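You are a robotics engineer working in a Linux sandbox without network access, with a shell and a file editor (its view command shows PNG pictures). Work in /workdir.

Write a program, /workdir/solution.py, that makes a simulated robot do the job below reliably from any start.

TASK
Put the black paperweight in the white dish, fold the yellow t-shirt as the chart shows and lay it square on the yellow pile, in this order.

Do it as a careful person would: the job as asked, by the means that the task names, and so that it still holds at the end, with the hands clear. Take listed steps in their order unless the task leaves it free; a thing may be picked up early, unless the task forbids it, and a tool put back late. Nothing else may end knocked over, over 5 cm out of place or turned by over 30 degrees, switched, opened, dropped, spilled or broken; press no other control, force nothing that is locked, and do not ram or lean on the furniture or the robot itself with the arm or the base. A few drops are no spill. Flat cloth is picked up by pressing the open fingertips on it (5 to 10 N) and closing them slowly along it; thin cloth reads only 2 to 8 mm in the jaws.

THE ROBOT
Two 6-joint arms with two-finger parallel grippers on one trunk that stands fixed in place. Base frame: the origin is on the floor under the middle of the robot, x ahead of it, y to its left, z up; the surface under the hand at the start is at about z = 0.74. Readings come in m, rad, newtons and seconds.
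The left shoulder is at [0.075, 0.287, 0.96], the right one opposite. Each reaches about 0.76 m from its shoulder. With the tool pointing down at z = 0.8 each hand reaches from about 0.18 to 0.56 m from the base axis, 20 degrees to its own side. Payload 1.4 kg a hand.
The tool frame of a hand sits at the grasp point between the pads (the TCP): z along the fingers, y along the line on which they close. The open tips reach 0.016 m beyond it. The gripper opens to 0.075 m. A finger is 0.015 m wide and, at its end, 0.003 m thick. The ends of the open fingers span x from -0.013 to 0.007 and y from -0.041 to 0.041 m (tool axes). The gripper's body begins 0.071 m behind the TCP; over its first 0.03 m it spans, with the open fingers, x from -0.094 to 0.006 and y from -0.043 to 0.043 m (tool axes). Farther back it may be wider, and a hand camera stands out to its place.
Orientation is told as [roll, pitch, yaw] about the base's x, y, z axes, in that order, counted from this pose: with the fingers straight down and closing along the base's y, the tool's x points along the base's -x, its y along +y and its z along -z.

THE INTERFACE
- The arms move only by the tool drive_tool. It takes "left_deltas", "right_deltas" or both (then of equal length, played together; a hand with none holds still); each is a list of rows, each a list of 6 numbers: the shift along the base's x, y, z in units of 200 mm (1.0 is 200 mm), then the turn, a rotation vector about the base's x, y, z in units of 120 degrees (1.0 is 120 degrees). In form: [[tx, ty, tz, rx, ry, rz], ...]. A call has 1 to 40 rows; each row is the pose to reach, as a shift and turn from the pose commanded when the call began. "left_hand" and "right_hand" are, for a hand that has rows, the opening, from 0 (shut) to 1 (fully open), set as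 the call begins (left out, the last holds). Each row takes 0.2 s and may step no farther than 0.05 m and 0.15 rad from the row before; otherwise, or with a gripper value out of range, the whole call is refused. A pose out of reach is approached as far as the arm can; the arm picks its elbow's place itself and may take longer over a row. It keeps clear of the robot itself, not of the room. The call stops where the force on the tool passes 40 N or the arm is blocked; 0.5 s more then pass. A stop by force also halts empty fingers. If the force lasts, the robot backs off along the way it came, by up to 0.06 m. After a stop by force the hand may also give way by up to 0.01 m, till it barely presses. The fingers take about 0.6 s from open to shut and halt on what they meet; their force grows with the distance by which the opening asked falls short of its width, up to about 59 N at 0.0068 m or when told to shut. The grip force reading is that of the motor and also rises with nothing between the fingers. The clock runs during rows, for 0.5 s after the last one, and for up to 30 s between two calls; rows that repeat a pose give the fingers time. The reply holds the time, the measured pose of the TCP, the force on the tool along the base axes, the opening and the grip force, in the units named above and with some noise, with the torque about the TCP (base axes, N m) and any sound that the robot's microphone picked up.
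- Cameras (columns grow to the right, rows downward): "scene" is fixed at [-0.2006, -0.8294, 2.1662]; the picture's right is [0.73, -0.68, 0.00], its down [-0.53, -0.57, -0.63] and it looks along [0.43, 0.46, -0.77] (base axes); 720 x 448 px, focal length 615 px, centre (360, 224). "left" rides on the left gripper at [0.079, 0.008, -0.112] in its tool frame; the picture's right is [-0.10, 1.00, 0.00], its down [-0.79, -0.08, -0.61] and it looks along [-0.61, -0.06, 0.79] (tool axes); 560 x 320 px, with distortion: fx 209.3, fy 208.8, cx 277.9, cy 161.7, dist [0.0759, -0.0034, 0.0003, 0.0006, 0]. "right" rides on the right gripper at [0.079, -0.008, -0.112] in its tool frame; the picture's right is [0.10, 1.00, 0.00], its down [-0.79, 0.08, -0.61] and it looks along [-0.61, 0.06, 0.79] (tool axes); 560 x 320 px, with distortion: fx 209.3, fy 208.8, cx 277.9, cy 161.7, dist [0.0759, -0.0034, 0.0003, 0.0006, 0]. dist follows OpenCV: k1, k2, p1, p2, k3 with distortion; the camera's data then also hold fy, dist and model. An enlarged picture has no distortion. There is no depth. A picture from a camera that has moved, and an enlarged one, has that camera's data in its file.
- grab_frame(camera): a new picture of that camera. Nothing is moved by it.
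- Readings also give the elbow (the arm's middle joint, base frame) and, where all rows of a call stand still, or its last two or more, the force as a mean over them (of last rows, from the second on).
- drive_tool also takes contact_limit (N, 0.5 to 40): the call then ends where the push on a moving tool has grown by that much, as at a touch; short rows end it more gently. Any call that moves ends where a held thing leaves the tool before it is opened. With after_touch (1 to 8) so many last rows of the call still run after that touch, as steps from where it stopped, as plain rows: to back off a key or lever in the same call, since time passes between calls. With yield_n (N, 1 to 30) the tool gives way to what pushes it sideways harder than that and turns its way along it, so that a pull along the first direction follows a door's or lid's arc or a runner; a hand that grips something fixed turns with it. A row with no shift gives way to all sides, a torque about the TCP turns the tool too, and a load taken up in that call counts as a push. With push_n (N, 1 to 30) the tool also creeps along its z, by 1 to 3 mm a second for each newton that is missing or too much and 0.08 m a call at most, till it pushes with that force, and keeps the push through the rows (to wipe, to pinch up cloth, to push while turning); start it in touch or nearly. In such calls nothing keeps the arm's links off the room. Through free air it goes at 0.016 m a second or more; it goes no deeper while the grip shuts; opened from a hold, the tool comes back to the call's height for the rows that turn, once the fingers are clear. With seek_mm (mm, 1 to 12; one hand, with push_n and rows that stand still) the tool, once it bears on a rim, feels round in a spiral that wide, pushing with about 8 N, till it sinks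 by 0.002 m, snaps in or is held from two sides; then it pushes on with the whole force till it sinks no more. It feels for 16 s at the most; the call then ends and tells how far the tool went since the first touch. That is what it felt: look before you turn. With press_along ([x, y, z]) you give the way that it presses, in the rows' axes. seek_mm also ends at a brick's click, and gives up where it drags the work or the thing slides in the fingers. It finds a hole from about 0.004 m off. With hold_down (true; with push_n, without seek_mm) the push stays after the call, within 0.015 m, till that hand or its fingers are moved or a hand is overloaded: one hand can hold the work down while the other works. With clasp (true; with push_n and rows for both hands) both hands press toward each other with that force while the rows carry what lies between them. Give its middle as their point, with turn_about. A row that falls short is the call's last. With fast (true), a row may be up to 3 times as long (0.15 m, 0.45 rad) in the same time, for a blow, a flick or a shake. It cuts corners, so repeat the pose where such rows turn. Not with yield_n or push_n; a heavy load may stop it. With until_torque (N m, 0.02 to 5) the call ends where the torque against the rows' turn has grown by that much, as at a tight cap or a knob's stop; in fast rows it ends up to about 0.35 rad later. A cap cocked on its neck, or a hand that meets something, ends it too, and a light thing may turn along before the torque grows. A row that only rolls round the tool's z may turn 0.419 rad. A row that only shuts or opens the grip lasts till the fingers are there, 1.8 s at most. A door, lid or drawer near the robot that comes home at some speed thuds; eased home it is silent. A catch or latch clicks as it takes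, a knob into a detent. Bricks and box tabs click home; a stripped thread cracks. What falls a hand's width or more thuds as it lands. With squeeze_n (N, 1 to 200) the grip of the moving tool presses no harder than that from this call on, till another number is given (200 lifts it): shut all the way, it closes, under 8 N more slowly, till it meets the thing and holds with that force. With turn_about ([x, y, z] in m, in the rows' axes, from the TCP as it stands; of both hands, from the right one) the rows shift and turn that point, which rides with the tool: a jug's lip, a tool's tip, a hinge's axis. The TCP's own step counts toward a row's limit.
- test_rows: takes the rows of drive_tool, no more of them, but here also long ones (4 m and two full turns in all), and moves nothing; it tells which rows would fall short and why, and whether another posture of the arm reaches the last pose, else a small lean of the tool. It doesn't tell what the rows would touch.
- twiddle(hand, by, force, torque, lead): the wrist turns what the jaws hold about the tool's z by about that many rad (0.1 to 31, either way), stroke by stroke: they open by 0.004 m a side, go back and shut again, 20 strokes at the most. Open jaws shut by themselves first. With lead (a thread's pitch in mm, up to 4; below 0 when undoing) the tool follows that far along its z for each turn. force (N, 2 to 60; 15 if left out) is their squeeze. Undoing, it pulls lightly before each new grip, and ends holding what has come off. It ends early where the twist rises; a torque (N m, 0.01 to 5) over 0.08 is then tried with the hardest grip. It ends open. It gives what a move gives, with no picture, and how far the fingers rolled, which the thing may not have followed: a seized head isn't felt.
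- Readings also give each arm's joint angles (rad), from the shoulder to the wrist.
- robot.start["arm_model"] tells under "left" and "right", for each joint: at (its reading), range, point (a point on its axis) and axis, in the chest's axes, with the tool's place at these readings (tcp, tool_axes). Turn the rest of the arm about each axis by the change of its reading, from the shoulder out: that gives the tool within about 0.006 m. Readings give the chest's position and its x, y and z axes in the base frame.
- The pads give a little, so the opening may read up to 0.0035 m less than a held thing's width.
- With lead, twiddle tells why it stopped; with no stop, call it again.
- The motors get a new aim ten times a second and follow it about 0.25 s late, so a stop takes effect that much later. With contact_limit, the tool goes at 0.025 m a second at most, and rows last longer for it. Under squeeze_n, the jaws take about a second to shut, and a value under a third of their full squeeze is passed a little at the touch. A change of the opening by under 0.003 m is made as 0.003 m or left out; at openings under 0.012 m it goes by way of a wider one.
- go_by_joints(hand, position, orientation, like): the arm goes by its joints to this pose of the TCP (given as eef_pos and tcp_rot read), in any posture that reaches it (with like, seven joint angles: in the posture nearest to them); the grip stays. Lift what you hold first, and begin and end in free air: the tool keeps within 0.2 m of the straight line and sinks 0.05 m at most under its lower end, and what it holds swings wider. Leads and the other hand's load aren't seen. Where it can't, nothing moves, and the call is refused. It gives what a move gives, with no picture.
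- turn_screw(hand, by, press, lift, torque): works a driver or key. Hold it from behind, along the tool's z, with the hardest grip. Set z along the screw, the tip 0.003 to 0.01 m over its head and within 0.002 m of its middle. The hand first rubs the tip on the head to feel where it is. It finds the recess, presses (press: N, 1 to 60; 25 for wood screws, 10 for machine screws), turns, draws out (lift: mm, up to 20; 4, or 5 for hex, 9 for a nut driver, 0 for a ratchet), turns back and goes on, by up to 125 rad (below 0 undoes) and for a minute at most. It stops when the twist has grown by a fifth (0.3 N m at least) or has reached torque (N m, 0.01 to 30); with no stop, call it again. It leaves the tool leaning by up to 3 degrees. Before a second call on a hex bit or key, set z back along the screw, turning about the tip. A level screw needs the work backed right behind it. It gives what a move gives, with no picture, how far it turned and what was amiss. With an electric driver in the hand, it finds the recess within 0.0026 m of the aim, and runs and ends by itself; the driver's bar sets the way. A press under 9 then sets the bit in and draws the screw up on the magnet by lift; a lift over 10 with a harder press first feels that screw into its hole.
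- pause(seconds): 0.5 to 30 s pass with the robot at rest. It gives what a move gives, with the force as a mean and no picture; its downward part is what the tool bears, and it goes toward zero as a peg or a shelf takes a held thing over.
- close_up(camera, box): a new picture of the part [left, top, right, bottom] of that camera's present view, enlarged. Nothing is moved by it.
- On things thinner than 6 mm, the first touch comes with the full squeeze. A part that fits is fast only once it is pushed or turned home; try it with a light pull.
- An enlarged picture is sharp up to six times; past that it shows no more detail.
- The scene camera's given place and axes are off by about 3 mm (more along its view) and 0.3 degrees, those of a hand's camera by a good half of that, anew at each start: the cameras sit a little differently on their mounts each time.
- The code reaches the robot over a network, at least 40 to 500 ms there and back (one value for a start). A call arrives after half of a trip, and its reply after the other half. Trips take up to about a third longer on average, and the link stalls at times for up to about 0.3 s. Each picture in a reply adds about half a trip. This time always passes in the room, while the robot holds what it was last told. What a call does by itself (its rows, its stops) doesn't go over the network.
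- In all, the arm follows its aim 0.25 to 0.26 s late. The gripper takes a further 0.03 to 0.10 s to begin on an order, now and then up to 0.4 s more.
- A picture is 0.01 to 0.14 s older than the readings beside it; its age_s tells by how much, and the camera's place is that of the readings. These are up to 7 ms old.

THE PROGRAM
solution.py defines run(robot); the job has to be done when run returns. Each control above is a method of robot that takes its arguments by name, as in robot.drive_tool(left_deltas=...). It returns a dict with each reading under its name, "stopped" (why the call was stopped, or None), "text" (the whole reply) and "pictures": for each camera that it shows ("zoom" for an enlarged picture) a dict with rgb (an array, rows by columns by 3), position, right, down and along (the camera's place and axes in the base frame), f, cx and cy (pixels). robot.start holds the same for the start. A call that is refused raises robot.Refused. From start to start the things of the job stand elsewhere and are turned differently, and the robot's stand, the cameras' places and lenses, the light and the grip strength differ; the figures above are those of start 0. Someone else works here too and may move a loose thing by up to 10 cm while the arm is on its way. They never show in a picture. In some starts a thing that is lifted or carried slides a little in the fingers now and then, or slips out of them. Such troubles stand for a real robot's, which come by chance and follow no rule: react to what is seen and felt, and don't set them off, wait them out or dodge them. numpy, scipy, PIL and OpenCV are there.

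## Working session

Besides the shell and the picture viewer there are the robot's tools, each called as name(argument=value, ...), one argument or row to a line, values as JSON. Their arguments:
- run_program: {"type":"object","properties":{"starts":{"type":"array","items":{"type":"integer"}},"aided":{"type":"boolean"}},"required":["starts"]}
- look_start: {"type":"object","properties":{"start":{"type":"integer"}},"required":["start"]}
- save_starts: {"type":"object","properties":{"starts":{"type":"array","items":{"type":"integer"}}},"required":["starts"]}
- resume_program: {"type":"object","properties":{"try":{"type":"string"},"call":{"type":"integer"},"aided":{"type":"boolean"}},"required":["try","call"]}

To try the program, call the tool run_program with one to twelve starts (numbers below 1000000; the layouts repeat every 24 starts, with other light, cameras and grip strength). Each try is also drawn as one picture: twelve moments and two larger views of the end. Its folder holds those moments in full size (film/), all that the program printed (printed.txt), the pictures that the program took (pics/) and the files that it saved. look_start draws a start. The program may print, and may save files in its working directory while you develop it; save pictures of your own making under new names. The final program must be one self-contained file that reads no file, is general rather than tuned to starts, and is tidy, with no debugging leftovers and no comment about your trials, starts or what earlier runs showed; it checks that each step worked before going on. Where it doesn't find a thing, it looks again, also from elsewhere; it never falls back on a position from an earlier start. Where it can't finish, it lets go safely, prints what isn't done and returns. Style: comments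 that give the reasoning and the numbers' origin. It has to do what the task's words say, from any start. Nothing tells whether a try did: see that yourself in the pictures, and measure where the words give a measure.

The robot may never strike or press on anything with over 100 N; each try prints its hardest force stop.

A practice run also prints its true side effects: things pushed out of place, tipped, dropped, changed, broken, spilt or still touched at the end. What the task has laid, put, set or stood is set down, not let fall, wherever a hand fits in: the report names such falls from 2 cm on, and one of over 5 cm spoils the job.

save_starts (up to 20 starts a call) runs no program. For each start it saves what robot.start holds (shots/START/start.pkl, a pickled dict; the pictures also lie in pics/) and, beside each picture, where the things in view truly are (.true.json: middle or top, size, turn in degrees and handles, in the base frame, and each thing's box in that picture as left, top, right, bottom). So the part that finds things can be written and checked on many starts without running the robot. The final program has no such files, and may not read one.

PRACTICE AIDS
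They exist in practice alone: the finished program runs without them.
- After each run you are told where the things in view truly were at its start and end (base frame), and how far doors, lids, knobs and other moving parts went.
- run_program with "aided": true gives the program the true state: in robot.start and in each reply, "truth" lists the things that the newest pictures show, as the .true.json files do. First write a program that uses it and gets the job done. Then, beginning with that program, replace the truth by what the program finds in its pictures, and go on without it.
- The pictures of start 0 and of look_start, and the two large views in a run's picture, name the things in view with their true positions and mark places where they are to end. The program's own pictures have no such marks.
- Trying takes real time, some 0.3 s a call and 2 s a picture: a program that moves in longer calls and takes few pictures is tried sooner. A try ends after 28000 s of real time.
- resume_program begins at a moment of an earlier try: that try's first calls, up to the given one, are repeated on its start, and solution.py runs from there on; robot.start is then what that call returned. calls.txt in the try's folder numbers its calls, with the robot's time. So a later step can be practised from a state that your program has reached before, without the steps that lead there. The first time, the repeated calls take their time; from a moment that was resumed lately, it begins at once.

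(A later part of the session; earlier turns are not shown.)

```bash
cd /workdir/dev; cat see.py job1.py
```

```text
def rough_place(shape, view, heights, yaws, middle, reach):
    """Where, within reach of middle, the shape best covers the cloth's edges in this view."""
    points, normals, _ = view.outline(*heights)
    near = np.linalg.norm(points - view.camera()[0], axis=1) < 0.65
    points, normals = points[near], normals[near]
    best, cell = (-1, None), 0.01
    bins = [np.arange(m - reach, m + reach, cell) for m in middle[:2]]
    # Each edge point votes for the places of the shape that would explain it.
    for yaw in yaws:
        axes = np.array([heading(yaw)[:2], heading(yaw + 90)[:2]])
        seen, known = np.nonzero(normals[:, :2] @ (shape.normals[::5] @ axes).T > 0.96)
        votes, xs, ys = np.histogram2d(*(points[seen, :2] - shape.points[::5][known] @ axes).T, bins=bins)
        votes = cv2.GaussianBlur(votes, (0, 0), 1.5)
        i, j = np.unravel_index(votes.argmax(), votes.shape)
        if votes[i, j] > best[0]:
            best = votes[i, j], Frame(xs[i] + cell / 2, ys[j] + cell / 2, yaw)
    return best[1]


def everywhere(u, v):
    return np.isfinite(u)


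class Edges:
    """The cloth's edges in some views, to be measured along straight stretches."""

    def __init__(self, views, heights):
        self.points, self.normals, _ = map(np.concatenate, zip(*(view.outline(*heights) for view in views)))

    def beyond(self, frame, u, v, facing, length=0.04, gate=0.04):
        """How far beyond (u, v) the edge lies that faces this way (degrees from u), or nan."""
        out, along = heading(facing)[:2], heading(facing + 90)[:2]
        local = frame.local(self.points) - (u, v)
        near = (np.abs(local @ along) < length / 2) & (np.abs(local @ out) < gate)
        near &= frame.local(frame.origin + self.normals) @ out > 0.7
        return np.median(local[near] @ out) if near.sum() > 2 else np.nan


# A shirt of the pile, from its middle, as the cameras measure it; the collar points along u.
PILE = Shape([(-0.112, 0.02), (-0.109, 0.06), (-0.103, 0.08), (-0.08, 0.086), (0, 0.089), (0.075, 0.09),
              (0.088, 0.086), (0.096, 0.07), (0.108, 0.052), (0.102, 0.033), (0.098, 0.012)])
PILE_TOP = TABLE + 0.042
PILE_HEIGHTS = TABLE + 0.01, TABLE + 0.032
DISH_SIZE = 0.1, 0.09
DISH_FLOOR, DISH_RIM = TABLE + 0.004, TABLE + 0.016
WEIGHT_WIDTH, WEIGHT_HEIGHT = 0.046, 0.024


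def find_pile(view, middle, reach):
    pile = rough_place(PILE, view, PILE_HEIGHTS, range(-30, 31, 5), middle, reach)
    pile, share = refit(PILE, pile, [view], everywhere, (0.02, 0.01, 0.006), PILE_HEIGHTS)
    dbg('pile',pile.origin[:2],round(pile.yaw,1),round(share,2))  #D
    return pile if share > 0.5 else None


def plan_view(view, middle, reach, z, cell):
    """The picture as seen from straight above at the height z, with rows along x and
    columns along y, and the place of each of its cells."""
    steps = np.arange(-reach, reach, cell)
    places = np.dstack(np.meshgrid(middle[0] + steps, middle[1] + steps, [z], indexing="ij"))
    return sample(view.rgb, view.pixels(places)), places


def find_dish(view, middle, reach, partly_hidden=False):
    """The middle of the dish's floor, found by the rim: a bright line on four sides."""
    cell = 0.002
    image, places = plan_view(view, middle, reach + 0.07, DISH_RIM, cell)
    white = np.log(image.min(2) + 5)
    # What is left when all that is narrower than 0.018 m is taken away, is no rim.
    lines = np.minimum(cv2.morphologyEx(white, cv2.MORPH_TOPHAT, np.ones((9, 9))), 0.15)
    x, y = np.meshgrid(*[cell * np.arange(-40, 41)] * 2, indexing="ij")
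    coloured = cv2.blur(np.float32(image.min(2) < 0.65 * image.max(2)), (51, 51))
    within = (np.linalg.norm(places[..., :2] - middle[:2], axis=2) < reach) & (coloured < 0.12)
    best = (0, None)
    for yaw in np.radians(np.arange(0, 180, 6)):
        local, sides = (x * np.cos(yaw) + y * np.sin(yaw), y * np.cos(yaw) - x * np.sin(yaw)), []
        for axis, sign in ((0, 1), (0, -1), (1, 1), (1, -1)):
            beyond = sign * local[axis] - DISH_SIZE[axis] / 2
            stretch = np.abs(local[1 - axis]) < DISH_SIZE[1 - axis] / 2 - 0.008
            rim, outside = (stretch * np.exp(-((beyond - at) / wide) ** 2)
                            for at, wide in ((-0.002, 0.002), (0.008, 0.004)))
            sides.append(cv2.filter2D(lines, -1, rim / rim.sum() - outside / outside.sum()))
        # The weaker sides count most: other things give one or two good lines, too.
        weights = [0, 0.45, 0.25, 0.1] if partly_hidden else [0.35, 0.35, 0.2, 0.1]
        score = np.tensordot(weights, np.sort(sides, axis=0), 1) * within
        at = np.unravel_index(score.argmax(), score.shape)
        if score[at] > best[0]:
            best = score[at], vec(*places[at][:2], DISH_FLOOR)
    dbg('dish',best[1],round(best[0],3))  #D
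    # The dish scores about 0.1, half hidden 0.06; the chart's lines of text up to 0.04.
    return best[1] if best[0] > 0.047 else None


def find_weight(view, middle, reach, floor):
    """The middle of the paperweight's foot, if it stands at the height floor."""
    cell = 0.002
    image, places = plan_view(view, middle, reach + 0.05, floor + WEIGHT_HEIGHT / 2, cell)
    bright = image.max(2)
    bright[bright == 0] = np.median(bright)  # outside the picture
    bright = bright / (cv2.morphologyEx(bright, cv2.MORPH_CLOSE, np.ones((41, 41))) + 1e-3)
    # It is about a quarter as bright as all that it can stand on. The lower shares part
    # it from a shadow.
    darks = [cv2.morphologyEx(np.uint8(bright <= share), cv2.MORPH_CLOSE, np.ones((3, 3))) for share in (0.42, 0.34, 0.27)]
    best = (0.012, None)
    for contour in chain(*(cv2.findContours(dark, cv2.RETR_EXTERNAL, cv2.CHAIN_APPROX_SIMPLE)[0] for dark in darks)):
        hull = cv2.convexHull(contour)
        (column, row), sides, _ = cv2.minAreaRect(hull)
        centre = places[0, 0] + cell * vec(row, column, 0)
        # Seen aslant it is longer by its height, and its nearer top looks larger.
        sight = centre - view.camera()[0]
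        long = WEIGHT_WIDTH + WEIGHT_HEIGHT * np.linalg.norm(sight[:2] / sight[2])
        misfit = np.abs(cell * np.sort(sides) - (WEIGHT_WIDTH, long)) @ (1, 0.5)
        whole = hull.min() > 0 and hull.max() < len(bright) - 1
        if misfit < best[0] and whole and cv2.contourArea(contour) > 0.7 * cv2.contourArea(hull):
            best = misfit, vec(*(centre - 0.003 * unit(sight))[:2], floor)
    dbg('weight',best[1],round(best[0],4))  #D
    return best[1]


# ---------------------------------------------------------------------------- first look

def survey(hands):
    """Finds the flat shirt, and learns from it where hands and cameras truly are."""
    for y in (0.24, 0.14, 0.32):
        hands.travel({LEFT: hands.level(LEFT, vec(0.38, y, 0.94), -75),
                      RIGHT: hands.level(RIGHT, vec(0.36, y - 0.38, 0.94), 80)}, opening=FULL_OPENING, rest=2)
        views = [hands.look(hand) for hand in SIDE]
        shirt = rough_place(FLAT_SHIRT, views[0], SHIRT_HEIGHTS, range(-20, 21, 4), (0.3, 0.1), 0.3)
        shirt, counts = calibrate(views, shirt, (0.06, 0.04, 0.02, 0.01))
        if min(counts) > 60:
            # Other heights, headings and tilts tell the joints' errors apart.
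            for u, v, height, turn, tilt in (0.27, 0.19, 0.13, -40, 0), (0.12, 0.15, 0.16, 30, -5), (0.09, 0.16, 0.09, -40, -10):
                goals = {}
                for hand, side in SIDE.items():
                    tip = np.maximum(shirt(u, side * v, height), (0.27, -1, 0))
                    goals[hand] = hands.level(hand, tip, hands.arm[hand].bearing(tip) + side * turn, tilt)
                hands.travel(goals, rest=2)
                views += [hands.look(hand) for hand in SIDE]
                shirt, counts = calibrate(views, shirt, (0.025, 0.01, 0.005))
            hands.surveyed(shirt,counts)  #D
            if min(counts) > 60:
                return shirt
        for arm in hands.arm.values():
            arm.error = np.zeros(12)
    raise Trouble("the shirt was not found lying flat")


# ---------------------------------------------------------------------------- the paperweight

# Places on the robot's right, and headings, from which to search that side of the table.
SEARCH = ((0.44, -0.3), 90), ((0.5, -0.38), 90), ((0.5, -0.2), 90), ((0.4, -0.3), 0), ((0.58, -0.28), 0)
RIGHT_SIDE = vec(0.48, -0.27)


def right_side(hands):
    """Returns search(find), which yields what find makes of one view after another of the
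    table's right side. Each picture is taken when it is first needed."""
    views = []

    def search(find):
        for i, (place, yaw) in enumerate(SEARCH):
            if i == len(views):
                views.append(hands.look_at(RIGHT, vec(*place, DISH_RIM), 0.42, yaw))
            found = find(views[i])
            if found is not None:
                yield found

    return search


def first(findings, what):
    for found in findings:
        if found is not None:
            return found
    raise Trouble(f"the {what} was not found")


def piles(search):
    return search(lambda view: find_pile(view, vec(0.38, -0.28), 0.2))


def confirm_dish(hands, near):
    """The dish and the view that shows it from close by, if it is near there."""
    for _ in range(2):
        view = hands.look_at(RIGHT, near, 0.25, hands.arm[RIGHT].bearing(near))
        near, before = find_dish(view, near, 0.13), near
        if near is None:
            return None
        if np.linalg.norm(near - before) < 0.03:
            return near, view
    return None


def spot_weight(view, middle, reach, pile):
    """The paperweight on the pile, or else at the table's height."""
    weight = find_weight(view, middle, reach, PILE_TOP)
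    if weight is not None and (np.abs(pile.local(weight)) < (0.11, 0.09)).all():
        return weight
    return find_weight(view, middle, reach, DISH_FLOOR)


def around_weight(foot, axes):
    """The pose with the pads around the paperweight and the tips 0.007 m over its foot."""
    return Pose(foot + 0.008 * axes[:, 2] * [1, 1, 0] + 0.007 * UP, axes)


def take_weight(hands, weight, pile, tilt):
    """Looks at the paperweight from close by till it stays put, and grips it."""
    arm = hands.arm[RIGHT]
    for _ in range(3):
        view = hands.look_at(RIGHT, weight, 0.2, arm.bearing(weight), tilt)
        weight, before = spot_weight(view, weight, 0.12, pile), weight
        if weight is None:
            return False
        if np.linalg.norm(weight - before) < 0.02:
            break
    grip = around_weight(weight, hands.level(RIGHT, weight, arm.bearing(weight), tilt).axes)
    grips = hands.come_down({RIGHT: grip}, 0.025)
    if grips and not hands.move(grips, speed=0.06):
        hands.move(grips, opening=0, squeeze_n=30, rest=2, tag='grip')  #T
        if holds_weight(hands):
            return True
    hands.move({RIGHT: hands.goal[RIGHT]}, opening=FULL_OPENING)
    return False


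def holds_weight(hands):
    return abs(hands.opening(RIGHT) - WEIGHT_WIDTH) < 0.008


def carry_weight(hands, dish, tilt):
    """Carries the paperweight low to the dish and sets it down."""
    arm = hands.arm[RIGHT]
    # Its foot passes 0.015 m over the pile, so that it has not far to fall if it slips.
    height = PILE_TOP + 0.015 - DISH_FLOOR
    lift = max(0.015, DISH_FLOOR + height + 0.007 - hands.goal[RIGHT].tip[2])
    if hands.shift([RIGHT], lift * UP, speed=0.06):
        return
    for _ in range(3):
        put = around_weight(dish, tool_axes(arm.bearing(dish), tilt))
        if hands.move({RIGHT: raised(put, height)}, speed=0.12, rest=1, tag='carry') or not holds_weight(hands):  #T
            return
        # The dish may have been moved. The load hides part of it, so trust only a clear shift.
        seen = find_dish(hands.look(RIGHT), dish, 0.13, partly_hidden=True)
        if seen is None or np.linalg.norm(seen - dish) < 0.025:
            break
        dish = seen
    goals = hands.come_down({RIGHT: put}, 0.018)
    if goals:
        hands.move({RIGHT: goals[RIGHT]._replace(press=2)}, speed=0.04, rest=1, tag='put')  #T


def let_go_of_weight(hands):
    if holds_weight(hands):
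        # Wider open, the fingers would push the dish.
        hands.move({RIGHT: hands.goal[RIGHT]}, opening=WEIGHT_WIDTH + 0.01)
    hands.shift([RIGHT], 0.05 * UP, speed=0.1)


def put_weight_in_dish(hands):
    """Returns the pile, which is looked for on the way."""
    known = []
    for _ in range(6):
        search = right_side(hands)
        dishes = chain(known, search(lambda view: find_dish(view, RIGHT_SIDE, 0.3)))
        dish, view = first((confirm_dish(hands, near) for near in dishes), "dish")
        known = [dish]
        weight = find_weight(view, dish, 0.06, DISH_FLOOR)
        pile = first(piles(search), "pile")
        # Farther from the middle it would be on the rim.
        if weight is not None and np.linalg.norm(weight - dish) < 0.016:
            return pile
        if weight is None:
            view = hands.look_at(RIGHT, pile(0, 0, PILE_TOP - TABLE), 0.28, hands.arm[RIGHT].bearing(pile.origin))
            weight = spot_weight(view, pile.origin, 0.13, pile)
        if weight is None:
            weight = first(search(lambda view: spot_weight(view, RIGHT_SIDE, 0.3, pile)), "paperweight")
        # Gripped with the tilt that the dish's distance calls for, it arrives level.
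        over_dish = hands.level(RIGHT, dish + 0.06 * UP + 0.005 * heading(hands.arm[RIGHT].bearing(dish)),
                                hands.arm[RIGHT].bearing(dish), 5)
        tilt = np.degrees(np.arccos(-over_dish.axes[2, 2]))
        hands.things()  #D
        if take_weight(hands, weight, pile, tilt):
            carry_weight(hands, dish, tilt)
        let_go_of_weight(hands)
        hands.things()  #D
    raise Trouble("the paperweight is not in the dish")
```

```bash
cd /workdir/dev; cat job2.py job3.py
```

```text
# ---------------------------------------------------------------------------- handling cloth

def pinch(hands, grips, inward, opening, lag=0.0):
    """Takes the cloth's edge that lies between the fingers. The inner finger stays on the
    cloth while the outer one slides in under the edge, so the hand moves inward by half
    the opening, and by the lag that the cloth's resistance gives it. Returns whether all
    hands hold cloth."""
    grips = hands.come_down(grips, 0.018, opening=opening, tag='low')  #T
    if not grips or hands.move({h: [grip, grip._replace(press=6)] for h, grip in grips.items()}, speed=0.06, tag='press'):  #T
        return False
    for share in 0.5, 1, 1:
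        closing = {h: Pose(grip.tip + (share * opening / 2 + lag) * inward, grip.axes, 6) for h, grip in grips.items()}
        stopped = hands.move(closing, opening=(1 - share) * opening, speed=0.05, squeeze_n=30, rest=2 * (share == 1), tag='pinch'*(share==1))  #T
        # Layers that shift between the closing jaws can end a call; the closing goes on.
        if share == 1 and not stopped:
            return holds_cloth(hands, grips)
    return False


def holds_cloth(hands, which):
    """Two layers read 0.0014 m and more; empty jaws read under 0.0002 m."""
    return all(hands.opening(hand) > 0.0006 for hand in which)


def let_go(hands, which, by=np.zeros(3), opening=0.025):
    """Opens while moving on by so much, which lays the gripped edge out flat, and rises."""
    hands.shift(which, by, opening=opening, speed=0.06)
    hands.shift(which, 0.06 * UP, speed=0.15)


def wipe(hands, paths, opening, press):
    """Draws the fingertips through the poses, pressing on the cloth."""
    hands.travel({hand: raised(path[0], 0.05) for hand, path in paths.items()}, opening=opening)
    hands.move({hand: [path[0]] + [pose._replace(press=press) for pose in path] + [path[-1], raised(path[-1], 0.05)]
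                for hand, path in paths.items()}, speed=0.08, tag='wiped')  #T


# ---------------------------------------------------------------------------- sides and sleeves in

# The chart's width is 0.18 m, the pile's 0.179 to 0.189. A fold bulges little past its line.
HALF_WIDTH = 0.092
CUFF_TOP, CUFF_FOOT = vec(*HALF_SHIRT[3]), vec(*HALF_SHIRT[2])
ALONG_CUFF = unit(CUFF_FOOT - CUFF_TOP)
INTO_SLEEVE = vec(-ALONG_CUFF[1], ALONG_CUFF[0])
CUFF_ANGLE = bearing(-ALONG_CUFF)
STRIP_HEIGHTS = TABLE + 0.003, TABLE + 0.006
# While the sleeve is held, the fold is a roll.
ROLL_HEIGHTS = TABLE + 0.005, TABLE + 0.014
# Places along the shirt at which its width is measured.
STATIONS = np.array([0.025, 0.07, 0.12, 0.17, 0.22, 0.27, 0.32, 0.37])
# Tilted farther with its tips on the table, a hand brings its camera down to it.
LOW_TILT = 40


def sleeve_hand(hands, shirt, side):
    """The hand with the shorter way to the farther end of the sleeve's path."""
    ends = [shirt(0.31, side * v) for v in (0.235, -0.03)]
    return min(SIDE, key=lambda hand: max(np.linalg.norm(end - hands.arm[hand].base) for end in ends))


def find_sleeve(hands, hand, shirt, side):
    """The frame of a flat shirt whose sleeve lies where this one does."""
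    def sleeve(u, v):
        return (side * v > 0.172) | ((side * v > 0) & (u > 0.35))

    target = shirt(0.3, side * 0.19)
    for distance, turn in (0.27, 0), (0.33, 25), (0.33, -25):
        view = hands.look_at(hand, target, distance, hands.arm[hand].bearing(target) + turn)
        frame, share = refit(FLAT_SHIRT, shirt, [view], sleeve)
        dbg('sleeve',hand,round(share,2),(shirt.local(frame(0.31,side*0.23))-[0.31,side*0.23])*1e3,round(frame.yaw-shirt.yaw,1))  #D
        if share > 0.5:
            return frame
    raise Trouble("a sleeve was not found lying flat")


def cuff_grip(hands, hand, sleeve, side):
    """The place on the cuff (u, v on the left half) and the pose to pinch it. Near the
    cuff's top the pull keeps the shoulder taut; lower down is easier to reach."""
    for most in LOW_TILT, 47.5:
        for along in np.arange(P['along'], 0.09, 0.01):
            place = CUFF_TOP + along * ALONG_CUFF + 0.016 * INTO_SLEEVE
            with suppress(OutOfReach):
                pose = hands.level(hand, sleeve(*place * (1, side), 0.001), sleeve.yaw + side * CUFF_ANGLE, most=most)
                dbg('along',round(along,3),'tilt',np.degrees(np.arccos(-pose.axes[2,2])).round())  #D
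                return place, touching(pose)
    raise OutOfReach("a cuff is out of reach")


def take_cuff(hands, hand, shirt, side):
    """Pinches the cuff. Returns the place held (u, v on the left half) and where it lay."""
    mirror, opening = vec(1, side), 0.03
    # The outer finger has to be down on the table; a retry tips the jaws toward it.
    for tip_over in 0, 3, -3, 5:
        sleeve = find_sleeve(hands, hand, shirt, side)
        place, grip = cuff_grip(hands, hand, sleeve, side)
        inward = sleeve(*INTO_SLEEVE * mirror) - sleeve.origin
        if pinch(hands, {hand: Pose(grip.tip, lean(bearing(inward), tip_over) @ grip.axes)}, inward, opening):
            place = place + INTO_SLEEVE * opening / 2
            return place, shirt.local(sleeve(*place * mirror)) * mirror
        let_go(hands, [hand], opening=opening)
    raise Trouble("a cuff could not be pinched")


def side_edge(edges, frame, side, stations, near=0.11):
    """How far from the middle the shirt's edge lies at each of the stations along u."""
    return np.array([near + edges.beyond(frame, u, side * near, side * 90, gate=0.07) for u in stations])


def near_hem(edge):
    """An edge's distance from the middle 0.04 m from the hem, or nan. Edges are about
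    straight, so a stretch that the fingers hide does not matter."""
    seen = np.isfinite(edge) & (STATIONS < 0.25)
    return np.polyval(np.polyfit(STATIONS[seen], edge[seen], 1), 0.04) if seen.sum() > 1 else np.nan


def roll_at_hem(view, shirt, side, other):
    """How far out the rolling fold is. The other side's edge is known to lie at other,
    and tells how far the shirt has slid."""
    roll = side_edge(Edges([view], ROLL_HEIGHTS), shirt, side, STATIONS)
    far = side_edge(Edges([view], SHIRT_HEIGHTS if other > 0.15 else STRIP_HEIGHTS), shirt, -side, STATIONS, other)
    dbg('watch',view.arm.name,(roll*1e3).round(),(far*1e3).round()[:5],round(other*1e3),'hem',round(1e3*Edges([view],SHIRT_HEIGHTS).beyond(shirt,0,side*0.03,180),0))  #D
    return near_hem(roll) + np.nan_to_num(near_hem(far) - other)


def fold_side(hands, shirt, side, other):
    """Draws the sleeve over to its mirror image about the fold's line; the side follows.
    Before it is let go, the other hand watches the hem's end come in to the line."""
    hand, mirror = sleeve_hand(hands, shirt, side), vec(1, side)
    watcher = LEFT if hand == RIGHT else RIGHT
    hands.park(watcher)
    place, start = take_cuff(hands, hand, shirt, side)
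    radius = place[1] - P['line']
    # The bend takes up 0.005 m. The hem's end is left too wide, as it can only be drawn in.
    end = vec(place[0] + P['end'], P['line'] - radius + 0.005)
    # The second sleeve lands on the first.
    landing = P['land'] + 0.002 * side

    def pose(place, height, share=1):
        tip, yaw = shirt(*place * mirror, height), shirt.yaw + side * CUFF_ANGLE * (1 - 2 * share)
        with suppress(OutOfReach):
            return touching(hands.level(hand, tip, yaw))
        return touching(hands.leaning(hand, tip, tool_axes(yaw, 30)))

    # A low arc peels the side over; a high one would lift the body and drag it along.
    arc = (0.1, 0.13, 0.4), (0.3, 0.25, 0.8), (0.5, 0.29, 1), (0.7, 0.22, 1), (0.9, 0.08, 1), (1, 0, 1)
    path = [pose(start + share * (end - start), arch * radius + rise * landing, share) for share, arch, rise in arc]
    hands.move({hand: path}, speed=0.12, tag='over')  #T
    # The watcher keeps clear of the robot's stand, and on its own side of the other arm.
    outward = vec(1, SIDE[watcher], 1)
    post = np.maximum(shirt(0.08, SIDE[watcher] * 0.15, 0.16) * outward, (0.27, 0.02, 0)) * outward
    hands.travel({watcher: hands.leaning(watcher, post, tool_axes(shirt.yaw - SIDE[watcher] * 90, 5))},
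                 opening=FULL_OPENING, rest=2)
    # A step toward the collar swings the fold, and draws its end in by up to twice as much.
    # About 0.025 m is usual; beyond 0.04 m it would only drag the shirt.
    drawn = 0.0
    for _ in range(5):
        view = hands.look(watcher)
        excess = np.nan_to_num(roll_at_hem(view, shirt, side, other) - P['hemw'], nan=2 * (P['usual'] - drawn))
        dbg('excess',round(excess*1e3,1)); hands.draw('w',view,shirt)  #D
        if excess < 0.004 or drawn > P['most']:
            break
        step = np.clip(excess / 2, 0.005, 0.012)
        drawn += step
        # Lifted off the body, the side does not rub on it.
        hop = [pose(end + (share * step, 0.006), landing + P['hop']) for share in (0, 1)]
        end[0] += step
        hands.move({hand: hop + [pose(end, landing)]}, speed=0.08, rest=1, tag='more')  #T
    hands.park(watcher)
    let_go(hands, [hand], 0.035 * (shirt(*INTO_SLEEVE * (-1, side)) - shirt.origin))
    hands.park(RIGHT)


def view_of(hands, frame, u, v=0.0):
    """A view of all the shirt's length, from over (u, v). The picture ends just left of
    what the camera aims at, so it aims to the left."""
    return hands.look_at(LEFT, frame(u, v) + (0, 0.04, 0), 0.38, (frame.yaw + 90) % 180 - 180, -12)


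NECK = HALF_SHIRT[-1][0]
WIDE_GATES = 0.05, 0.03, 0.015, 0.006, 0.004


def collar(u, v):
    return (np.abs(v) < 0.07) & (u > 0.4)


def locate_shirt(hands, shirt):
    """The flat shirt, which may have been moved since it was last seen."""
    for v in 0, 0.06, -0.06:
        view = view_of(hands, shirt, 0.22, v)
        seen = rough_place(FLAT_SHIRT, view, SHIRT_HEIGHTS, shirt.yaw + np.arange(-24, 25, 4), shirt.origin, 0.15)
        seen, share = refit(FLAT_SHIRT, seen, [view], everywhere)
        dbg('flat',shirt.local(seen.origin)*1e3,round(seen.yaw-shirt.yaw,1),round(share,2))  #D
        if share > 0.35:
            # The survey saw it from many sides, and is the better measure of an unmoved shirt.
            moved = max(np.linalg.norm(seen(u, 0) - shirt(u, 0)) for u in (0, NECK)) > 0.008
            return seen if moved else shirt
    raise Trouble("the shirt was not found lying flat")


def fold_sides(hands, shirt):
    shirt = locate_shirt(hands, shirt)
    fold_side(hands, shirt, -1, HALF_SHIRT[0][1])
    views = [view_of(hands, shirt, 0.22, v) for v in (-0.04, 0.1)]
    shirt, share = refit(FLAT_SHIRT, shirt, views, lambda u, v: v > -0.04)
    edge = side_edge(Edges(views[:1], STRIP_HEIGHTS), shirt, -1, STATIONS)
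    dbg('right edge',(edge*1e3).round(),round(share,2)); hands.draw('a',views[0],shirt)  #D
    # From the other side, where the watcher is, the roll's foot shows 0.006 m farther in.
    fold_side(hands, shirt, 1, np.nan_to_num(near_hem(edge), nan=0.088) - 0.006)
    return shirt


def locate_strip(hands, strip):
    """The frame of the shirt with both sides in, along the middle between them from the
    hem on, and how far to the left of that the neck lies."""
    views = []
    for v in 0, -0.04, 0.04:
        views.append(view_of(hands, strip, 0.22, v))
        top, share = refit(FLAT_SHIRT, strip, views, collar, WIDE_GATES)
        edges = Edges(views, STRIP_HEIGHTS)
        left, right = (side_edge(edges, strip, side, STATIONS) for side in (1, -1))
        seen = np.isfinite(left + right)
        hem = -edges.beyond(strip, 0, 0, 180, length=0.1)
        if np.isnan(hem) and share > 0.5:
            hem = strip.local(top(NECK, 0))[0] - NECK
        dbg('strip',(left*1e3).round(),(right*1e3).round(),((left+right)*1e3).round(),round(share,2),round(hem,3))  #D
        if seen.sum() > 3 and np.isfinite(hem):
            slope, middle = np.polyfit(STATIONS[seen], (left - right)[seen] / 2, 1)
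            strip = Frame(*strip(hem, middle)[:2], strip.yaw + np.degrees(slope))
            dbg('neck',strip.local(top(0.434,0))*1e3); hands.draw('b',views[-1],strip)  #D
            return strip, strip.local(top(NECK, 0))[1] * (share > 0.5)
    raise Trouble("the shirt was not found with its sides folded in")


# ---------------------------------------------------------------------------- hem up to collar

# Nearer than this to the robot's stand, the wrists do not fit in over the hem.
HEM_PLACE = 0.235
# The hands hold the hem 0.02 m from its corners, leaning apart so that their bodies clear.
HEM_SPREAD, HEM_TILT = 0.078, 20
# Where the fold lies, from the middle of a folded shirt toward its neck.
FOLD = PILE.corners[0, 0]


def make_room_at_hem(hands, strip):
    """Slides the shirt forward by its neck till the hem is clear of the robot's stand.
    Returns what locate_strip finds then."""
    for _ in range(4):
        strip, neck = locate_strip(hands, strip)
        way = HEM_PLACE - strip.origin[0]
        if way < 0.006:
            return strip, neck
        # The soft arm and the cloth's slack take up 0.008 m.
        end = strip(0.418 + way, 0, 0.002)
        pose = touching(hands.level(LEFT, end, (hands.arm[LEFT].bearing(end) + strip.yaw) / 2))
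        wipe(hands, {LEFT: [Pose(pose.tip - (way + 0.008) * strip.u, pose.axes), pose]}, FULL_OPENING, 4)
        strip = Frame(*strip(way, 0)[:2], strip.yaw)
    raise Trouble("the hem is too near the robot to be taken")


def side_by_side(frame, u, height, spread, lead, pull):
    """The fingertips of both hands on an edge that they pull this way (along u, up). The
    left hand is ahead by lead, the right one behind by as much."""
    lead = lead * unit(vec(*pull))
    return {hand: frame(u + side * lead[0], spread[hand], height + side * lead[1]) for hand, side in SIDE.items()}


def hem_poses(hands, frame, u, height, spread, lead=0.0):
    # On its way over, the hem points away from about 0.17 m up the shirt.
    tips = side_by_side(frame, u, height, spread, lead, (u - 0.17, height))
    return {hand: hands.leaning(hand, tips[hand], tool_axes(frame.yaw - side * 90, HEM_TILT)) for hand, side in SIDE.items()}


def take_hem(hands, strip, opening):
    """Pinches the hem near both corners, each hand going by what its own camera sees.
    Returns the lead that keeps both sides equally taut, or None."""
    hands.travel(hem_poses(hands, strip, 0.03, 0.1, {h: side * HEM_SPREAD for h, side in SIDE.items()}),
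                 opening=FULL_OPENING, rest=2)
    grips, hem = {}, {}
    for hand, side in SIDE.items():
        view = hands.look(hand)
        hem[hand] = -np.nan_to_num(Edges([view], STRIP_HEIGHTS).beyond(strip, 0, side * 0.06, 180, gate=0.03))
        dbg('hem',hand,round(hem[hand],3))  #D
        place = strip(hem[hand] + opening / 2, side * HEM_SPREAD, 0.002)
        grips[hand] = touching(hands.level(hand, place, strip.yaw - side * 90, HEM_TILT))
    return (hem[RIGHT] - hem[LEFT]) / 2 if pinch(hands, grips, strip.u, opening) else None


def fold_hem(hands, strip):
    opening = 0.032
    for _ in range(3):
        strip, neck = make_room_at_hem(hands, strip)
        hands.shirt(); hands.mark('strip',strip)  #D
        lead = take_hem(hands, strip, opening)
        if lead is not None:
            break
        let_go(hands, SIDE, -0.02 * strip.u, opening)
        hands.park(RIGHT)
    else:
        raise Trouble("the hem could not be pinched")

    spread = {hand: strip.local(hands.where(hand).tip)[1] + side * 0.003 for hand, side in SIDE.items()}
    dbg('lead',round(lead,4),'neck',round(neck,4))  #D

    def carry(frame, waypoints):
        poses = [hem_poses(hands, frame, u, height, spread, lead) for u, height in waypoints]
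        hands.move({hand: [pose[hand] for pose in poses] for hand in SIDE}, speed=0.12, rest=1, tag='hem')  #T

    # Lifting the hem draws the shirt nearer, which brings the collar into reach.
    under = 0.26 - strip.origin[0]
    carry(strip, [(opening, 0.03), (under, 0.12), (under, P['hh'])])
    strip = Frame(*strip(under + 0.312 - NECK, 0)[:2], strip.yaw)
    for waypoints in [(0.22, 0.187), (0.3, 0.14)], [(0.36, 0.085)]:
        carry(strip, waypoints)
        views = [hands.look(hand) for hand in SIDE]
        seen, share = refit(FLAT_SHIRT, strip, views, collar)
        dbg('collar',strip.local(seen(NECK,0))*1e3,round(seen.yaw-strip.yaw,1),round(share,2))  #D
        if share > 0.4:
            strip = Frame(*(seen(NECK, 0) - NECK * strip.u - neck * strip.v)[:2], strip.yaw)
    carry(strip, [(P['hend'], 0.036)])
    let_go(hands, SIDE, 0.035 * strip.u)
    return Frame(*strip(0.215 - FOLD, 0)[:2], strip.yaw)
```

```bash
cd /workdir/dev; cat job4.py dbg.py e31.py build.py; cat sm.sh lg.sh
```

```text
# ---------------------------------------------------------------------------- over, onto the pile

PACKAGE_HEIGHTS = TABLE + 0.008, TABLE + 0.016
OVER_PILE = PILE_TOP - TABLE


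def locate_package(hands, package):
    """The frame of the shirt with its hem up, which has the outline of those on the pile."""
    stations = np.arange(-0.08, 0.08, 0.04)
    for v in 0, -0.03, 0.03:
        view = view_of(hands, package, 0, v)
        seen = rough_place(PILE, view, PACKAGE_HEIGHTS, package.yaw + np.arange(-35, 36, 5), package.origin, 0.1)
        seen, share = refit(PILE, seen, [view], everywhere, (0.02, 0.012, 0.008), PACKAGE_HEIGHTS)
        # The fit clings to one side of a shirt that is wider or narrower than the outline.
        edges = Edges([view], PACKAGE_HEIGHTS)
        fold = edges.beyond(seen, FOLD, 0, 180, length=0.12, gate=0.025)
        left, right = (side_edge(edges, seen, side, stations) for side in (1, -1))
        both = np.isfinite(left + right)
        dbg('package',(left*1e3).round(),(right*1e3).round(),'fold',(np.array([edges.beyond(seen,FOLD,w,180,gate=0.025) for w in (-0.055,0,0.055)])*1e3).round(),round(share,2),round(seen.yaw,1)); hands.top('pk',[view],seen,u=(-0.15,0.15),v=(-0.13,0.13),z=0.012,marks=[PILE.corners])  #D
        if share > 0.45 and np.isfinite(fold) and both.sum() > 2:
            slope, middle = np.polyfit(stations[both], (left - right)[both] / 2, 1)
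            return Frame(*seen(-fold, middle)[:2], seen.yaw + np.degrees(slope))
    raise Trouble("the shirt was not found with its hem folded up")


def view_of_pile(hands, pile):
    return hands.look_at(RIGHT, pile(0, -0.02, 0.035), 0.39, pile.yaw + 90, -12)


def locate_pile(hands, near):
    """The pile, from straight above. If it is not near there any more, it is sought."""
    for pile in chain([near], piles(right_side(hands))):
        for _ in range(3):
            pile, before = find_pile(view_of_pile(hands, pile), pile.origin, 0.13), pile
            if pile is None:
                break
            if np.linalg.norm(pile.origin - before.origin) < 0.02:
                return pile
    raise Trouble("the pile was not found")


def turn_left_to_make(package, pile):
    """How far the shirt has to be turned clockwise to lie the other way than the pile."""
    return (package.yaw - pile.yaw - 90) % 360 - 90


def spin(hands, package, pile):
    """Turns the folded shirt half round on the table, under the left hand's open fingertips.
    Tipped over from there toward the robot, it lies the same way as the pile."""
    end = vec(0.39, max(0.05, pile.origin[1] + 0.27), TABLE + 0.005)
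    for _ in range(3):
        start, turn = package(0, 0, 0.005), turn_left_to_make(package, pile)
        # The cloth lags the fingers by about 7 degrees.
        turn += 7 * np.sign(turn)
        middle = (hands.arm[LEFT].bearing(start) + hands.arm[LEFT].bearing(end)) / 2
        path = [hands.leaning(LEFT, start + min(1, 2 * share) * (end - start), tool_axes(middle + (0.5 - share) * turn))
                for share in np.linspace(0, 1, 7)]
        wipe(hands, {LEFT: path}, FULL_OPENING, 3)
        package = locate_package(hands, Frame(*end[:2], pile.yaw + 180))
        if abs(turn_left_to_make(package, pile)) < 12 and np.linalg.norm(package.origin - end) < 0.03:
            return package
    raise Trouble("the folded shirt could not be turned round")


# Heading and tilt of each hand on the fold. The left one has far to reach to the pile.
FOLD_GRIP = {LEFT: (-90, 35), RIGHT: (72, 18)}


def near_stand(x):
    """The lean (degrees) that keeps a wrist ahead of the robot's stand with the tips at x."""
    return np.clip((0.235 - x) * 400, 0, 15)


def fold_poses(hands, frame, u, height, spread, pull, toe):
    """Both hands on the fold, which they pull this way (along u, up), with their tips
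    swung inward by toe (degrees). The left hand's slanting fingers hold more of the
    cloth's length free, so it leads. To reach farther both lean about the fold itself:
    any other turn would twist the cloth."""
    tips = side_by_side(frame, u, height, spread, P['lead'], pull)
    for more in np.arange(-near_stand(tips[LEFT][0]), 76, 2.5):
        poses = {hand: Pose(tips[hand], lean(frame.yaw, more) @ lean(frame.yaw - SIDE[hand] * 90, toe)
                            @ tool_axes(frame.yaw + yaw, tilt)) for hand, (yaw, tilt) in FOLD_GRIP.items()}
        if all(hands.arm[hand].reaches(pose) for hand, pose in poses.items()):
            return poses
    raise OutOfReach("the pile is out of reach")


def take_fold(hands, package):
    """Pinches the fold with both hands. Returns a frame on it that points away from the collar."""
    opening = P['top']
    for _ in range(3):
        edge = Frame(*package(FOLD, 0)[:2], (package.yaw % 360) - 180)
        grips = {hand: touching(hands.level(hand, edge(-P['tc'], SIDE[hand] * P['fs'], 0.003), edge.yaw + yaw, tilt))
                 for hand, (yaw, tilt) in FOLD_GRIP.items()}
        hands.travel({hand: raised(grip, 0.08) for hand, grip in grips.items()}, opening=opening)
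        if pinch(hands, grips, -edge.u, opening, lag=0.012):
            return edge
        let_go(hands, SIDE, 0.02 * edge.u, opening)
        hands.park(RIGHT)
        package = locate_package(hands, package)
    raise Trouble("the fold could not be pinched")


def turn_onto_pile(hands, package, pile):
    """Lifts the shirt by its fold, and lays it on the pile from the collar on."""
    edge = take_fold(hands, package)
    spread = {hand: edge.local(hands.where(hand).tip)[1] + side * 0.004 for hand, side in SIDE.items()}

    def carry(frame, waypoints, neck, speed):
        poses = [fold_poses(hands, frame, u, height, spread, (u - neck, height), toe * P['toe']) for u, height, toe in waypoints]
        hands.move({hand: [pose[hand] for pose in poses] for hand in SIDE}, speed=speed, rest=1, tag='carry')  #T
        hands.own(frame)  #D

    # Hanging, the folded sides flare out toward their free ends. Fingers that point
    # farther inward hold them together.
    hang = OVER_PILE + 0.215
    carry(edge, [(-0.05, 0.06, 0.5), (-0.09, 0.15, 1), (-0.1, hang, 1)], -0.1, 0.12)
    carry(pile, [(0.125, hang, 1)], 0.125, 0.15)
    carry(pile, [(u, OVER_PILE + height, toe) for (u, height), toe in zip(P['lay'], (1, 1, 1, 0.7, 0.3, 0))], 0.125, 0.1)
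    let_go(hands, SIDE, -P['ft'] * pile.u, 0.04)


def overhang(view, pile):
    """How far the cloth stands out beyond the pile's outline at its sides and ends."""
    edges = Edges([view], (PILE_TOP, PILE_TOP + 0.012))
    stations = np.arange(-0.08, 0.081, 0.02)
    sides = [side_edge(edges, pile, side, stations) for side in (1, -1)]
    ends = [[edges.beyond(pile, u, v, facing) for v in (-0.06, 0, 0.06)] for u, facing in ((FOLD, 180), (0.1, 0))]
    dbg('over L',(sides[0]*1e3).round(),'R',(sides[1]*1e3).round(),(np.array(ends)*1e3).round().ravel())  #D

# ---- development helpers
import time, json, pickle
np.set_printoptions(precision=4, suppress=True, linewidth=190)
KEYS = __KEYS__
CAL = __CAL__
LOG=open('log.txt','a')
def dbg(*a): print('   ',*[np.round(x,3 if np.nanmax(np.abs(x),initial=0)<1.5 else 0) if isinstance(x,np.ndarray) else x for x in a],file=LOG,flush=True)
class Dbg(Hands):
    def __init__(s, robot):
        if CAL: robot.start.setdefault('arm_model',CAL['model']); robot.start.setdefault('chest position',[0,0,0.96])
        super().__init__(robot); s.n=0; s.pics=True; s.t0=time.time(); s.scene=robot.start.get('pictures',{}).get('scene'); s.tr={}; s.note(robot.start)
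        p=np.r_[robot.start['left_eef_pos'],robot.start['right_eef_pos']]
        s.start=min(KEYS,key=lambda k:np.linalg.norm(p-KEYS[k]))
        if CAL:
            s.start=CAL['start']; s.scene=None; json.dump(CAL,open('cal.json','w'))
            for h in SIDE:
                s.arm[h].error=np.array(CAL['error'][h]); p=np.array(s.state[h+'_eef_pos']); r=list(s.state[h+'_tcp_rot'])
                s.start_from_reading(h)
                s.call('go_by_joints',hand=h,position=p.tolist(),orientation=r,like=list(s.state[h+'_joint angles']))
            s.n=0
    def note(s,r):
        for o in r.get('truth',[]):
            if o['name']=='folded yellow t-shirt' and o['centre'][2]<0.76: continue
            s.tr[o['name']]=o
    def say(s,*a): print(*a,file=LOG,flush=True)
    def call(s, control, **kw):
        r=super().call(control,**kw); s.n+=1; s.note(r)
        if r.get('stopped'): s.say(f'   !![{s.n}] STOP',str(r['stopped'])[:200])
        for l in r['text'].split('\n'):
            if 'reach' in l or 'sound' in l or 'hear' in l or 'left the' in l: s.say(f'   !![{s.n}]',l[:260])
        return r
    def move(s, paths, tag='', **kw):
        r=super().move(paths,**kw)
        far=any(np.linalg.norm(s.where(h).tip-s.goal[h].tip)>0.016 for h in paths)
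        if tag or far: s.say(f"[{s.n}] {tag or 'FAR':6} t={s.state['time']:.0f} w={time.time()-s.t0:.0f} "+' | '.join(f"{h[0]} {s.where(h).tip.round(3)} e={((s.where(h).tip-s.goal[h].tip)*1e3).round().astype(int)} {np.degrees(np.linalg.norm(turn_between(s.where(h).axes,s.goal[h].axes))):.0f}d F={np.round(s.state[h+'_wrist_force']).astype(int)} o={s.opening(h)*1e3:.1f}" for h in paths))
        return r
    def look(s,h):
        pic=s.call('grab_frame',camera=h)['pictures'][h]; a=(pic,s.angles(h),*s.reading(h))
        pickle.dump(dict(pic={k:(np.array(v) if hasattr(v,'shape') else v) for k,v in dict(pic).items()},q=a[1],tcp=a[2],tool=a[3],h=h,error=s.arm[h].error,truth=dict(s.tr),model=s.robot.start['arm_model'][h]),open(f'{s.n:03d}_{h}.pkl','wb'))
        return View(pic,s.arm[h],*a[1:])
    def surveyed(s,S,n):
        json.dump(dict(model=s.robot.start['arm_model'],error={h:s.arm[h].error.tolist() for h in SIDE},S=[*S.origin[:2],S.yaw]),open('cal.json','w'))
        if 'yellow t-shirt' in s.tr: T=s.true_shirt(); s.say('shirt',np.r_[(S.origin-T.origin)[:2]*1e3,S.yaw-T.yaw].round(1),n)
    def things(s):
        if s.tr: s.say('    T',*[np.round(s.tr[n]['centre'],3) if n in s.tr else None for n in ('black paperweight','white dish','folded yellow t-shirt')])
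    def shirt(s):
        if not s.robot.start.get('truth'): return
        s.call('grab_frame',camera='scene'); t=s.tr['yellow t-shirt']
        s.say('    TS neck',np.round(t['neck'],3),'own',np.round(t['own_corners'],3)[:,:2].tolist(),'top',t['top_z'])
    def side_cam(s,Q):
        s.aim_at=Q(0,0,0.07); s.travel({LEFT:s.leaning(LEFT,Q(0.0,0.2,0.11),tool_axes(-92,62))},opening=0.075)
    def snap(s,name,h=LEFT,half=0.17):
        tip,tool=s.where(h)[:2]; c=tip+tool@vec(0.082,0.008*SIDE[h],-0.128); d=tool.T@(s.aim_at-c); sg=SIDE[h]
        R=np.array([[-0.10*sg,1,0],[-0.79,-0.08*sg,-0.61],[-0.61,-0.06*sg,0.79]]); d=R@d; u,v,w=278+209*d[0]/d[2],162+209*d[1]/d[2],209*half/d[2]
        s.save(name,s.call('close_up',camera=h,box=[int(max(0,u-w)),int(max(0,v-w*4/7)),int(min(560,u+w)),int(min(320,v+w*4/7))])['pictures']['zoom']['rgb'][::-1,::-1])
    def verdict(s,name=''):
        if not s.robot.start.get('truth'): return
        s.call('grab_frame',camera='scene'); t=s.tr['yellow t-shirt']; p=s.tr['folded yellow t-shirt']; Q=Frame(*p['centre'][:2],p['yaw']+90)
        c=Q.local(np.array(t['corners']))*1e3; c=c[np.argsort(np.arctan2(c[:,1],c[:,0]))]
        s.say('VERDICT',name,'corners',c.round().astype(int).tolist(),'neck',(Q.local(t['neck'])*1e3).round(),'own',(Q.local(np.array(t['own_corners']))*1e3).round().astype(int).tolist(),'top',round((t['top_z']-0.782)*1e3))
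    def own(b,F,tag=''):
        if not b.robot.start.get('truth'): return
        b.call('grab_frame',camera='scene'); t=b.tr['yellow t-shirt']; o=np.array(t['own_corners'][:2]+[t['neck']])
        c=(b.where(LEFT).tip+b.where(RIGHT).tip)/2; L=np.c_[F.local(o)-F.local(c),o[:,2]-TABLE]; k=(F.local(np.array(t['corners']))-F.local(c))[:,1]
        b.say('OWN',tag,round((c[2]-TABLE)*1e3),(L*1e3).round().astype(int).tolist(),'v',round(k.max()*1e3),round(k.min()*1e3))
    def pile_view(s,Q):
        w=view_of_pile(s,Q); overhang(w,Q); s.top('pile',[w],Q,u=(-0.15,0.15),v=(-0.13,0.13),z=0.06,marks=[PILE.corners])
    def mark(s,name,F):
        s.say(f'MARK {name} call {s.n}'); c=json.load(open('cal.json')); c[name]=[*F.origin[:2],F.yaw]; json.dump(c,open('cal.json','w'))
    def zoom(s, p, half=0.15):
        if s.scene is None: s.scene = s.call('grab_frame',camera='scene')['pictures']['scene']
        c = s.scene
        d = np.array(p)-c['position']; z = d@c['along']
        u = c['cx']+c['f']*(d@c['right'])/z; v = c['cy']+c['f']*(d@c['down'])/z; w = c['f']*half/z
        try: s.save('z',s.call('close_up', camera='scene', box=[int(max(0,u-w*1.3)), int(max(0,v-w)), int(min(720,u+w*1.3)), int(min(448,v+w))])['pictures']['zoom']['rgb'])
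        except Exception as e: s.say('zoom',e)
    def tips(s,h,name=None):
        p=s.call('close_up',camera=h,box=[170,60,390,200])['pictures']['zoom']
        if name: s.save(name,p['rgb'])
    def save(s,name,rgb): cv2.imwrite(f'{s.n:03d}_{name}.png',np.clip(rgb*min(2.5,max(1,215/np.percentile(rgb,97))),0,255).astype(np.uint8)[...,::-1])
    def true_shirt(s):
        c=np.array(s.tr['yellow t-shirt']['own_corners']); o=(c[0]+c[1])/2; return Frame(o[0],o[1],bearing((c[2]+c[3])/2-o))
    def draw(s,name,w,S): s.top(name,[w],S,marks=[[(0,0.091),(0.43,0.091),(0.43,-0.091),(0,-0.091)]],u=(-0.03,0.47),v=(-0.125,0.125))
    def top(s,name,views,F,u=(-0.05,0.5),v=(-0.28,0.28),z=0.005,marks=()):
        U,W=np.meshgrid(np.arange(u[1],u[0],-0.001),np.arange(v[1],v[0],-0.001),indexing='ij')
        P=F.origin+U[...,None]*F.u+W[...,None]*F.v+z*UP; out=[]
        for w in views:
            im=np.clip(sample(w.rgb,w.pixels(P)),0,255).astype(np.uint8)
            for m in marks: cv2.polylines(im,[np.array([((v[1]-b)*1e3,(u[1]-a)*1e3) for a,b in m]).round().astype(np.int32)],True,(200,0,0),1)
            out.append(im)
        s.save(name,np.hstack(out))
P=dict(hemw=0.080,line=0.097,usual=0.02,most=0.036,hop=0.022,lead=0.004,toe=10,along=0.04,land=0.018,end=0.006,hh=0.19,hend=0.39,top=0.045,tc=0.016,ft=0.02,fs=0.07,lay=[(0.125,0.195),(0.085,0.18),(0.035,0.145),(-0.015,0.10),(-0.055,0.055),(-0.088,0.028)])

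def main(robot):
    b=Dbg(robot); S=survey(b); b.park(LEFT); Q=put_weight_in_dish(b); b.things(); b.park(RIGHT); b.mark('pile',Q); b.mark('shirt',S)
    S=fold_sides(b,S); b.mark('sides',S)
    S=fold_hem(b,S); b.shirt(); b.park(RIGHT); F=locate_package(b,S); b.mark('pack',F)
    F=spin(b,F,Q); b.park(LEFT); Q=locate_pile(b,Q); b.mark('pile',Q); b.mark('spun',F)
    turn_onto_pile(b,F,Q); b.verdict('laid'); b.side_cam(Q); b.pile_view(Q); b.mark('laid',Q); b.snap('laid',half=0.15)
import sys,glob,pickle,os,json
K={}
for d in glob.glob('/workdir/shots/*/start.pkl'):
    st=pickle.load(open(d,'rb')); K[int(d.split('/')[-2])]=list(st['left_eef_pos'])+list(st['right_eef_pos'])
names=[a for a in sys.argv[1:] if not a.startswith('@')]; cal=[a[1:] for a in sys.argv[1:] if a.startswith('@')]
C=dict(json.load(open(f'/workdir/runs/{cal[0]}/cal.json')),start=int(cal[0].split('start')[1])) if cal else None
s=''.join(open(f'/workdir/dev/{n}.py').read() for n in names).replace('__KEYS__',repr(K)).replace('__CAL__',repr(C))
if 'def main(' in s: s+='''
def run(robot):
    try: main(robot)
    except Exception:
        import traceback; open('log.txt','a').write('CRASH '+traceback.format_exc())
'''
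compile(s,'solution.py','exec'); open('/workdir/solution.py','w').write(s)
#!/bin/bash
# one block per start
for d in $(ls -d /workdir/runs/$1_start* | sort -V); do echo "S${d##*start} $(grep -hE 'excess|right edge|strip \[|lead' $d/log.txt | sed 's/\.\([] ]\)/\1/g; s/  */ /g; s/\[ /[/g; s/nan/-/g' | awk '/excess/{printf "%d ",$2} /right edge/{printf "| %s %s %s | ",$3,$6,$10} /strip/{if(!s){s=1;n=split($0,a,"] ");split(a[1],l," ");split(a[3],w," ");printf "| L%s %s %s] W%s %s %s]",l[2],l[5],l[9],w[1],w[4],w[8]}} /lead/{printf " ld %d nk %d",$2*1000,$4*1000}')"
echo "   $(grep -h OWN $d/log.txt | head -2 | sed 's/.*]] v/v/' | tr '\n' ' ') $(grep -h VERD $d/log.txt | tail -1 | sed 's/.*corners//; s/, /,/g; s/\.//g; s/  */ /g; s/\(own \[\[[^]]*\],\[[^]]*\]\).*top/\1 top/')"; grep -hE '!!.*STOP|^<run|^[A-Za-z]*Error' $d/log.txt | cut -c1-130; done
#!/bin/bash
# usage: lg.sh run 'regex' [starts]
r=$1; p=$2; shift; shift
if [ $# = 0 ]; then ds=$(ls -d /workdir/runs/${r}_start* | sort -V); else ds=$(for s in "$@"; do echo /workdir/runs/${r}_start$s; done); fi
for d in $ds; do echo "== ${d##*start}"; grep -hE "$p|!!|^<run|^[A-Za-z]*Error" $d/log.txt | sed 's/\.\([] ]\)/\1/g; s/  */ /g; s/\[ /[/g; s/nan/-/g; s/, /,/g; s/approached as far as the arm can: //' | cut -c1-170; done
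```

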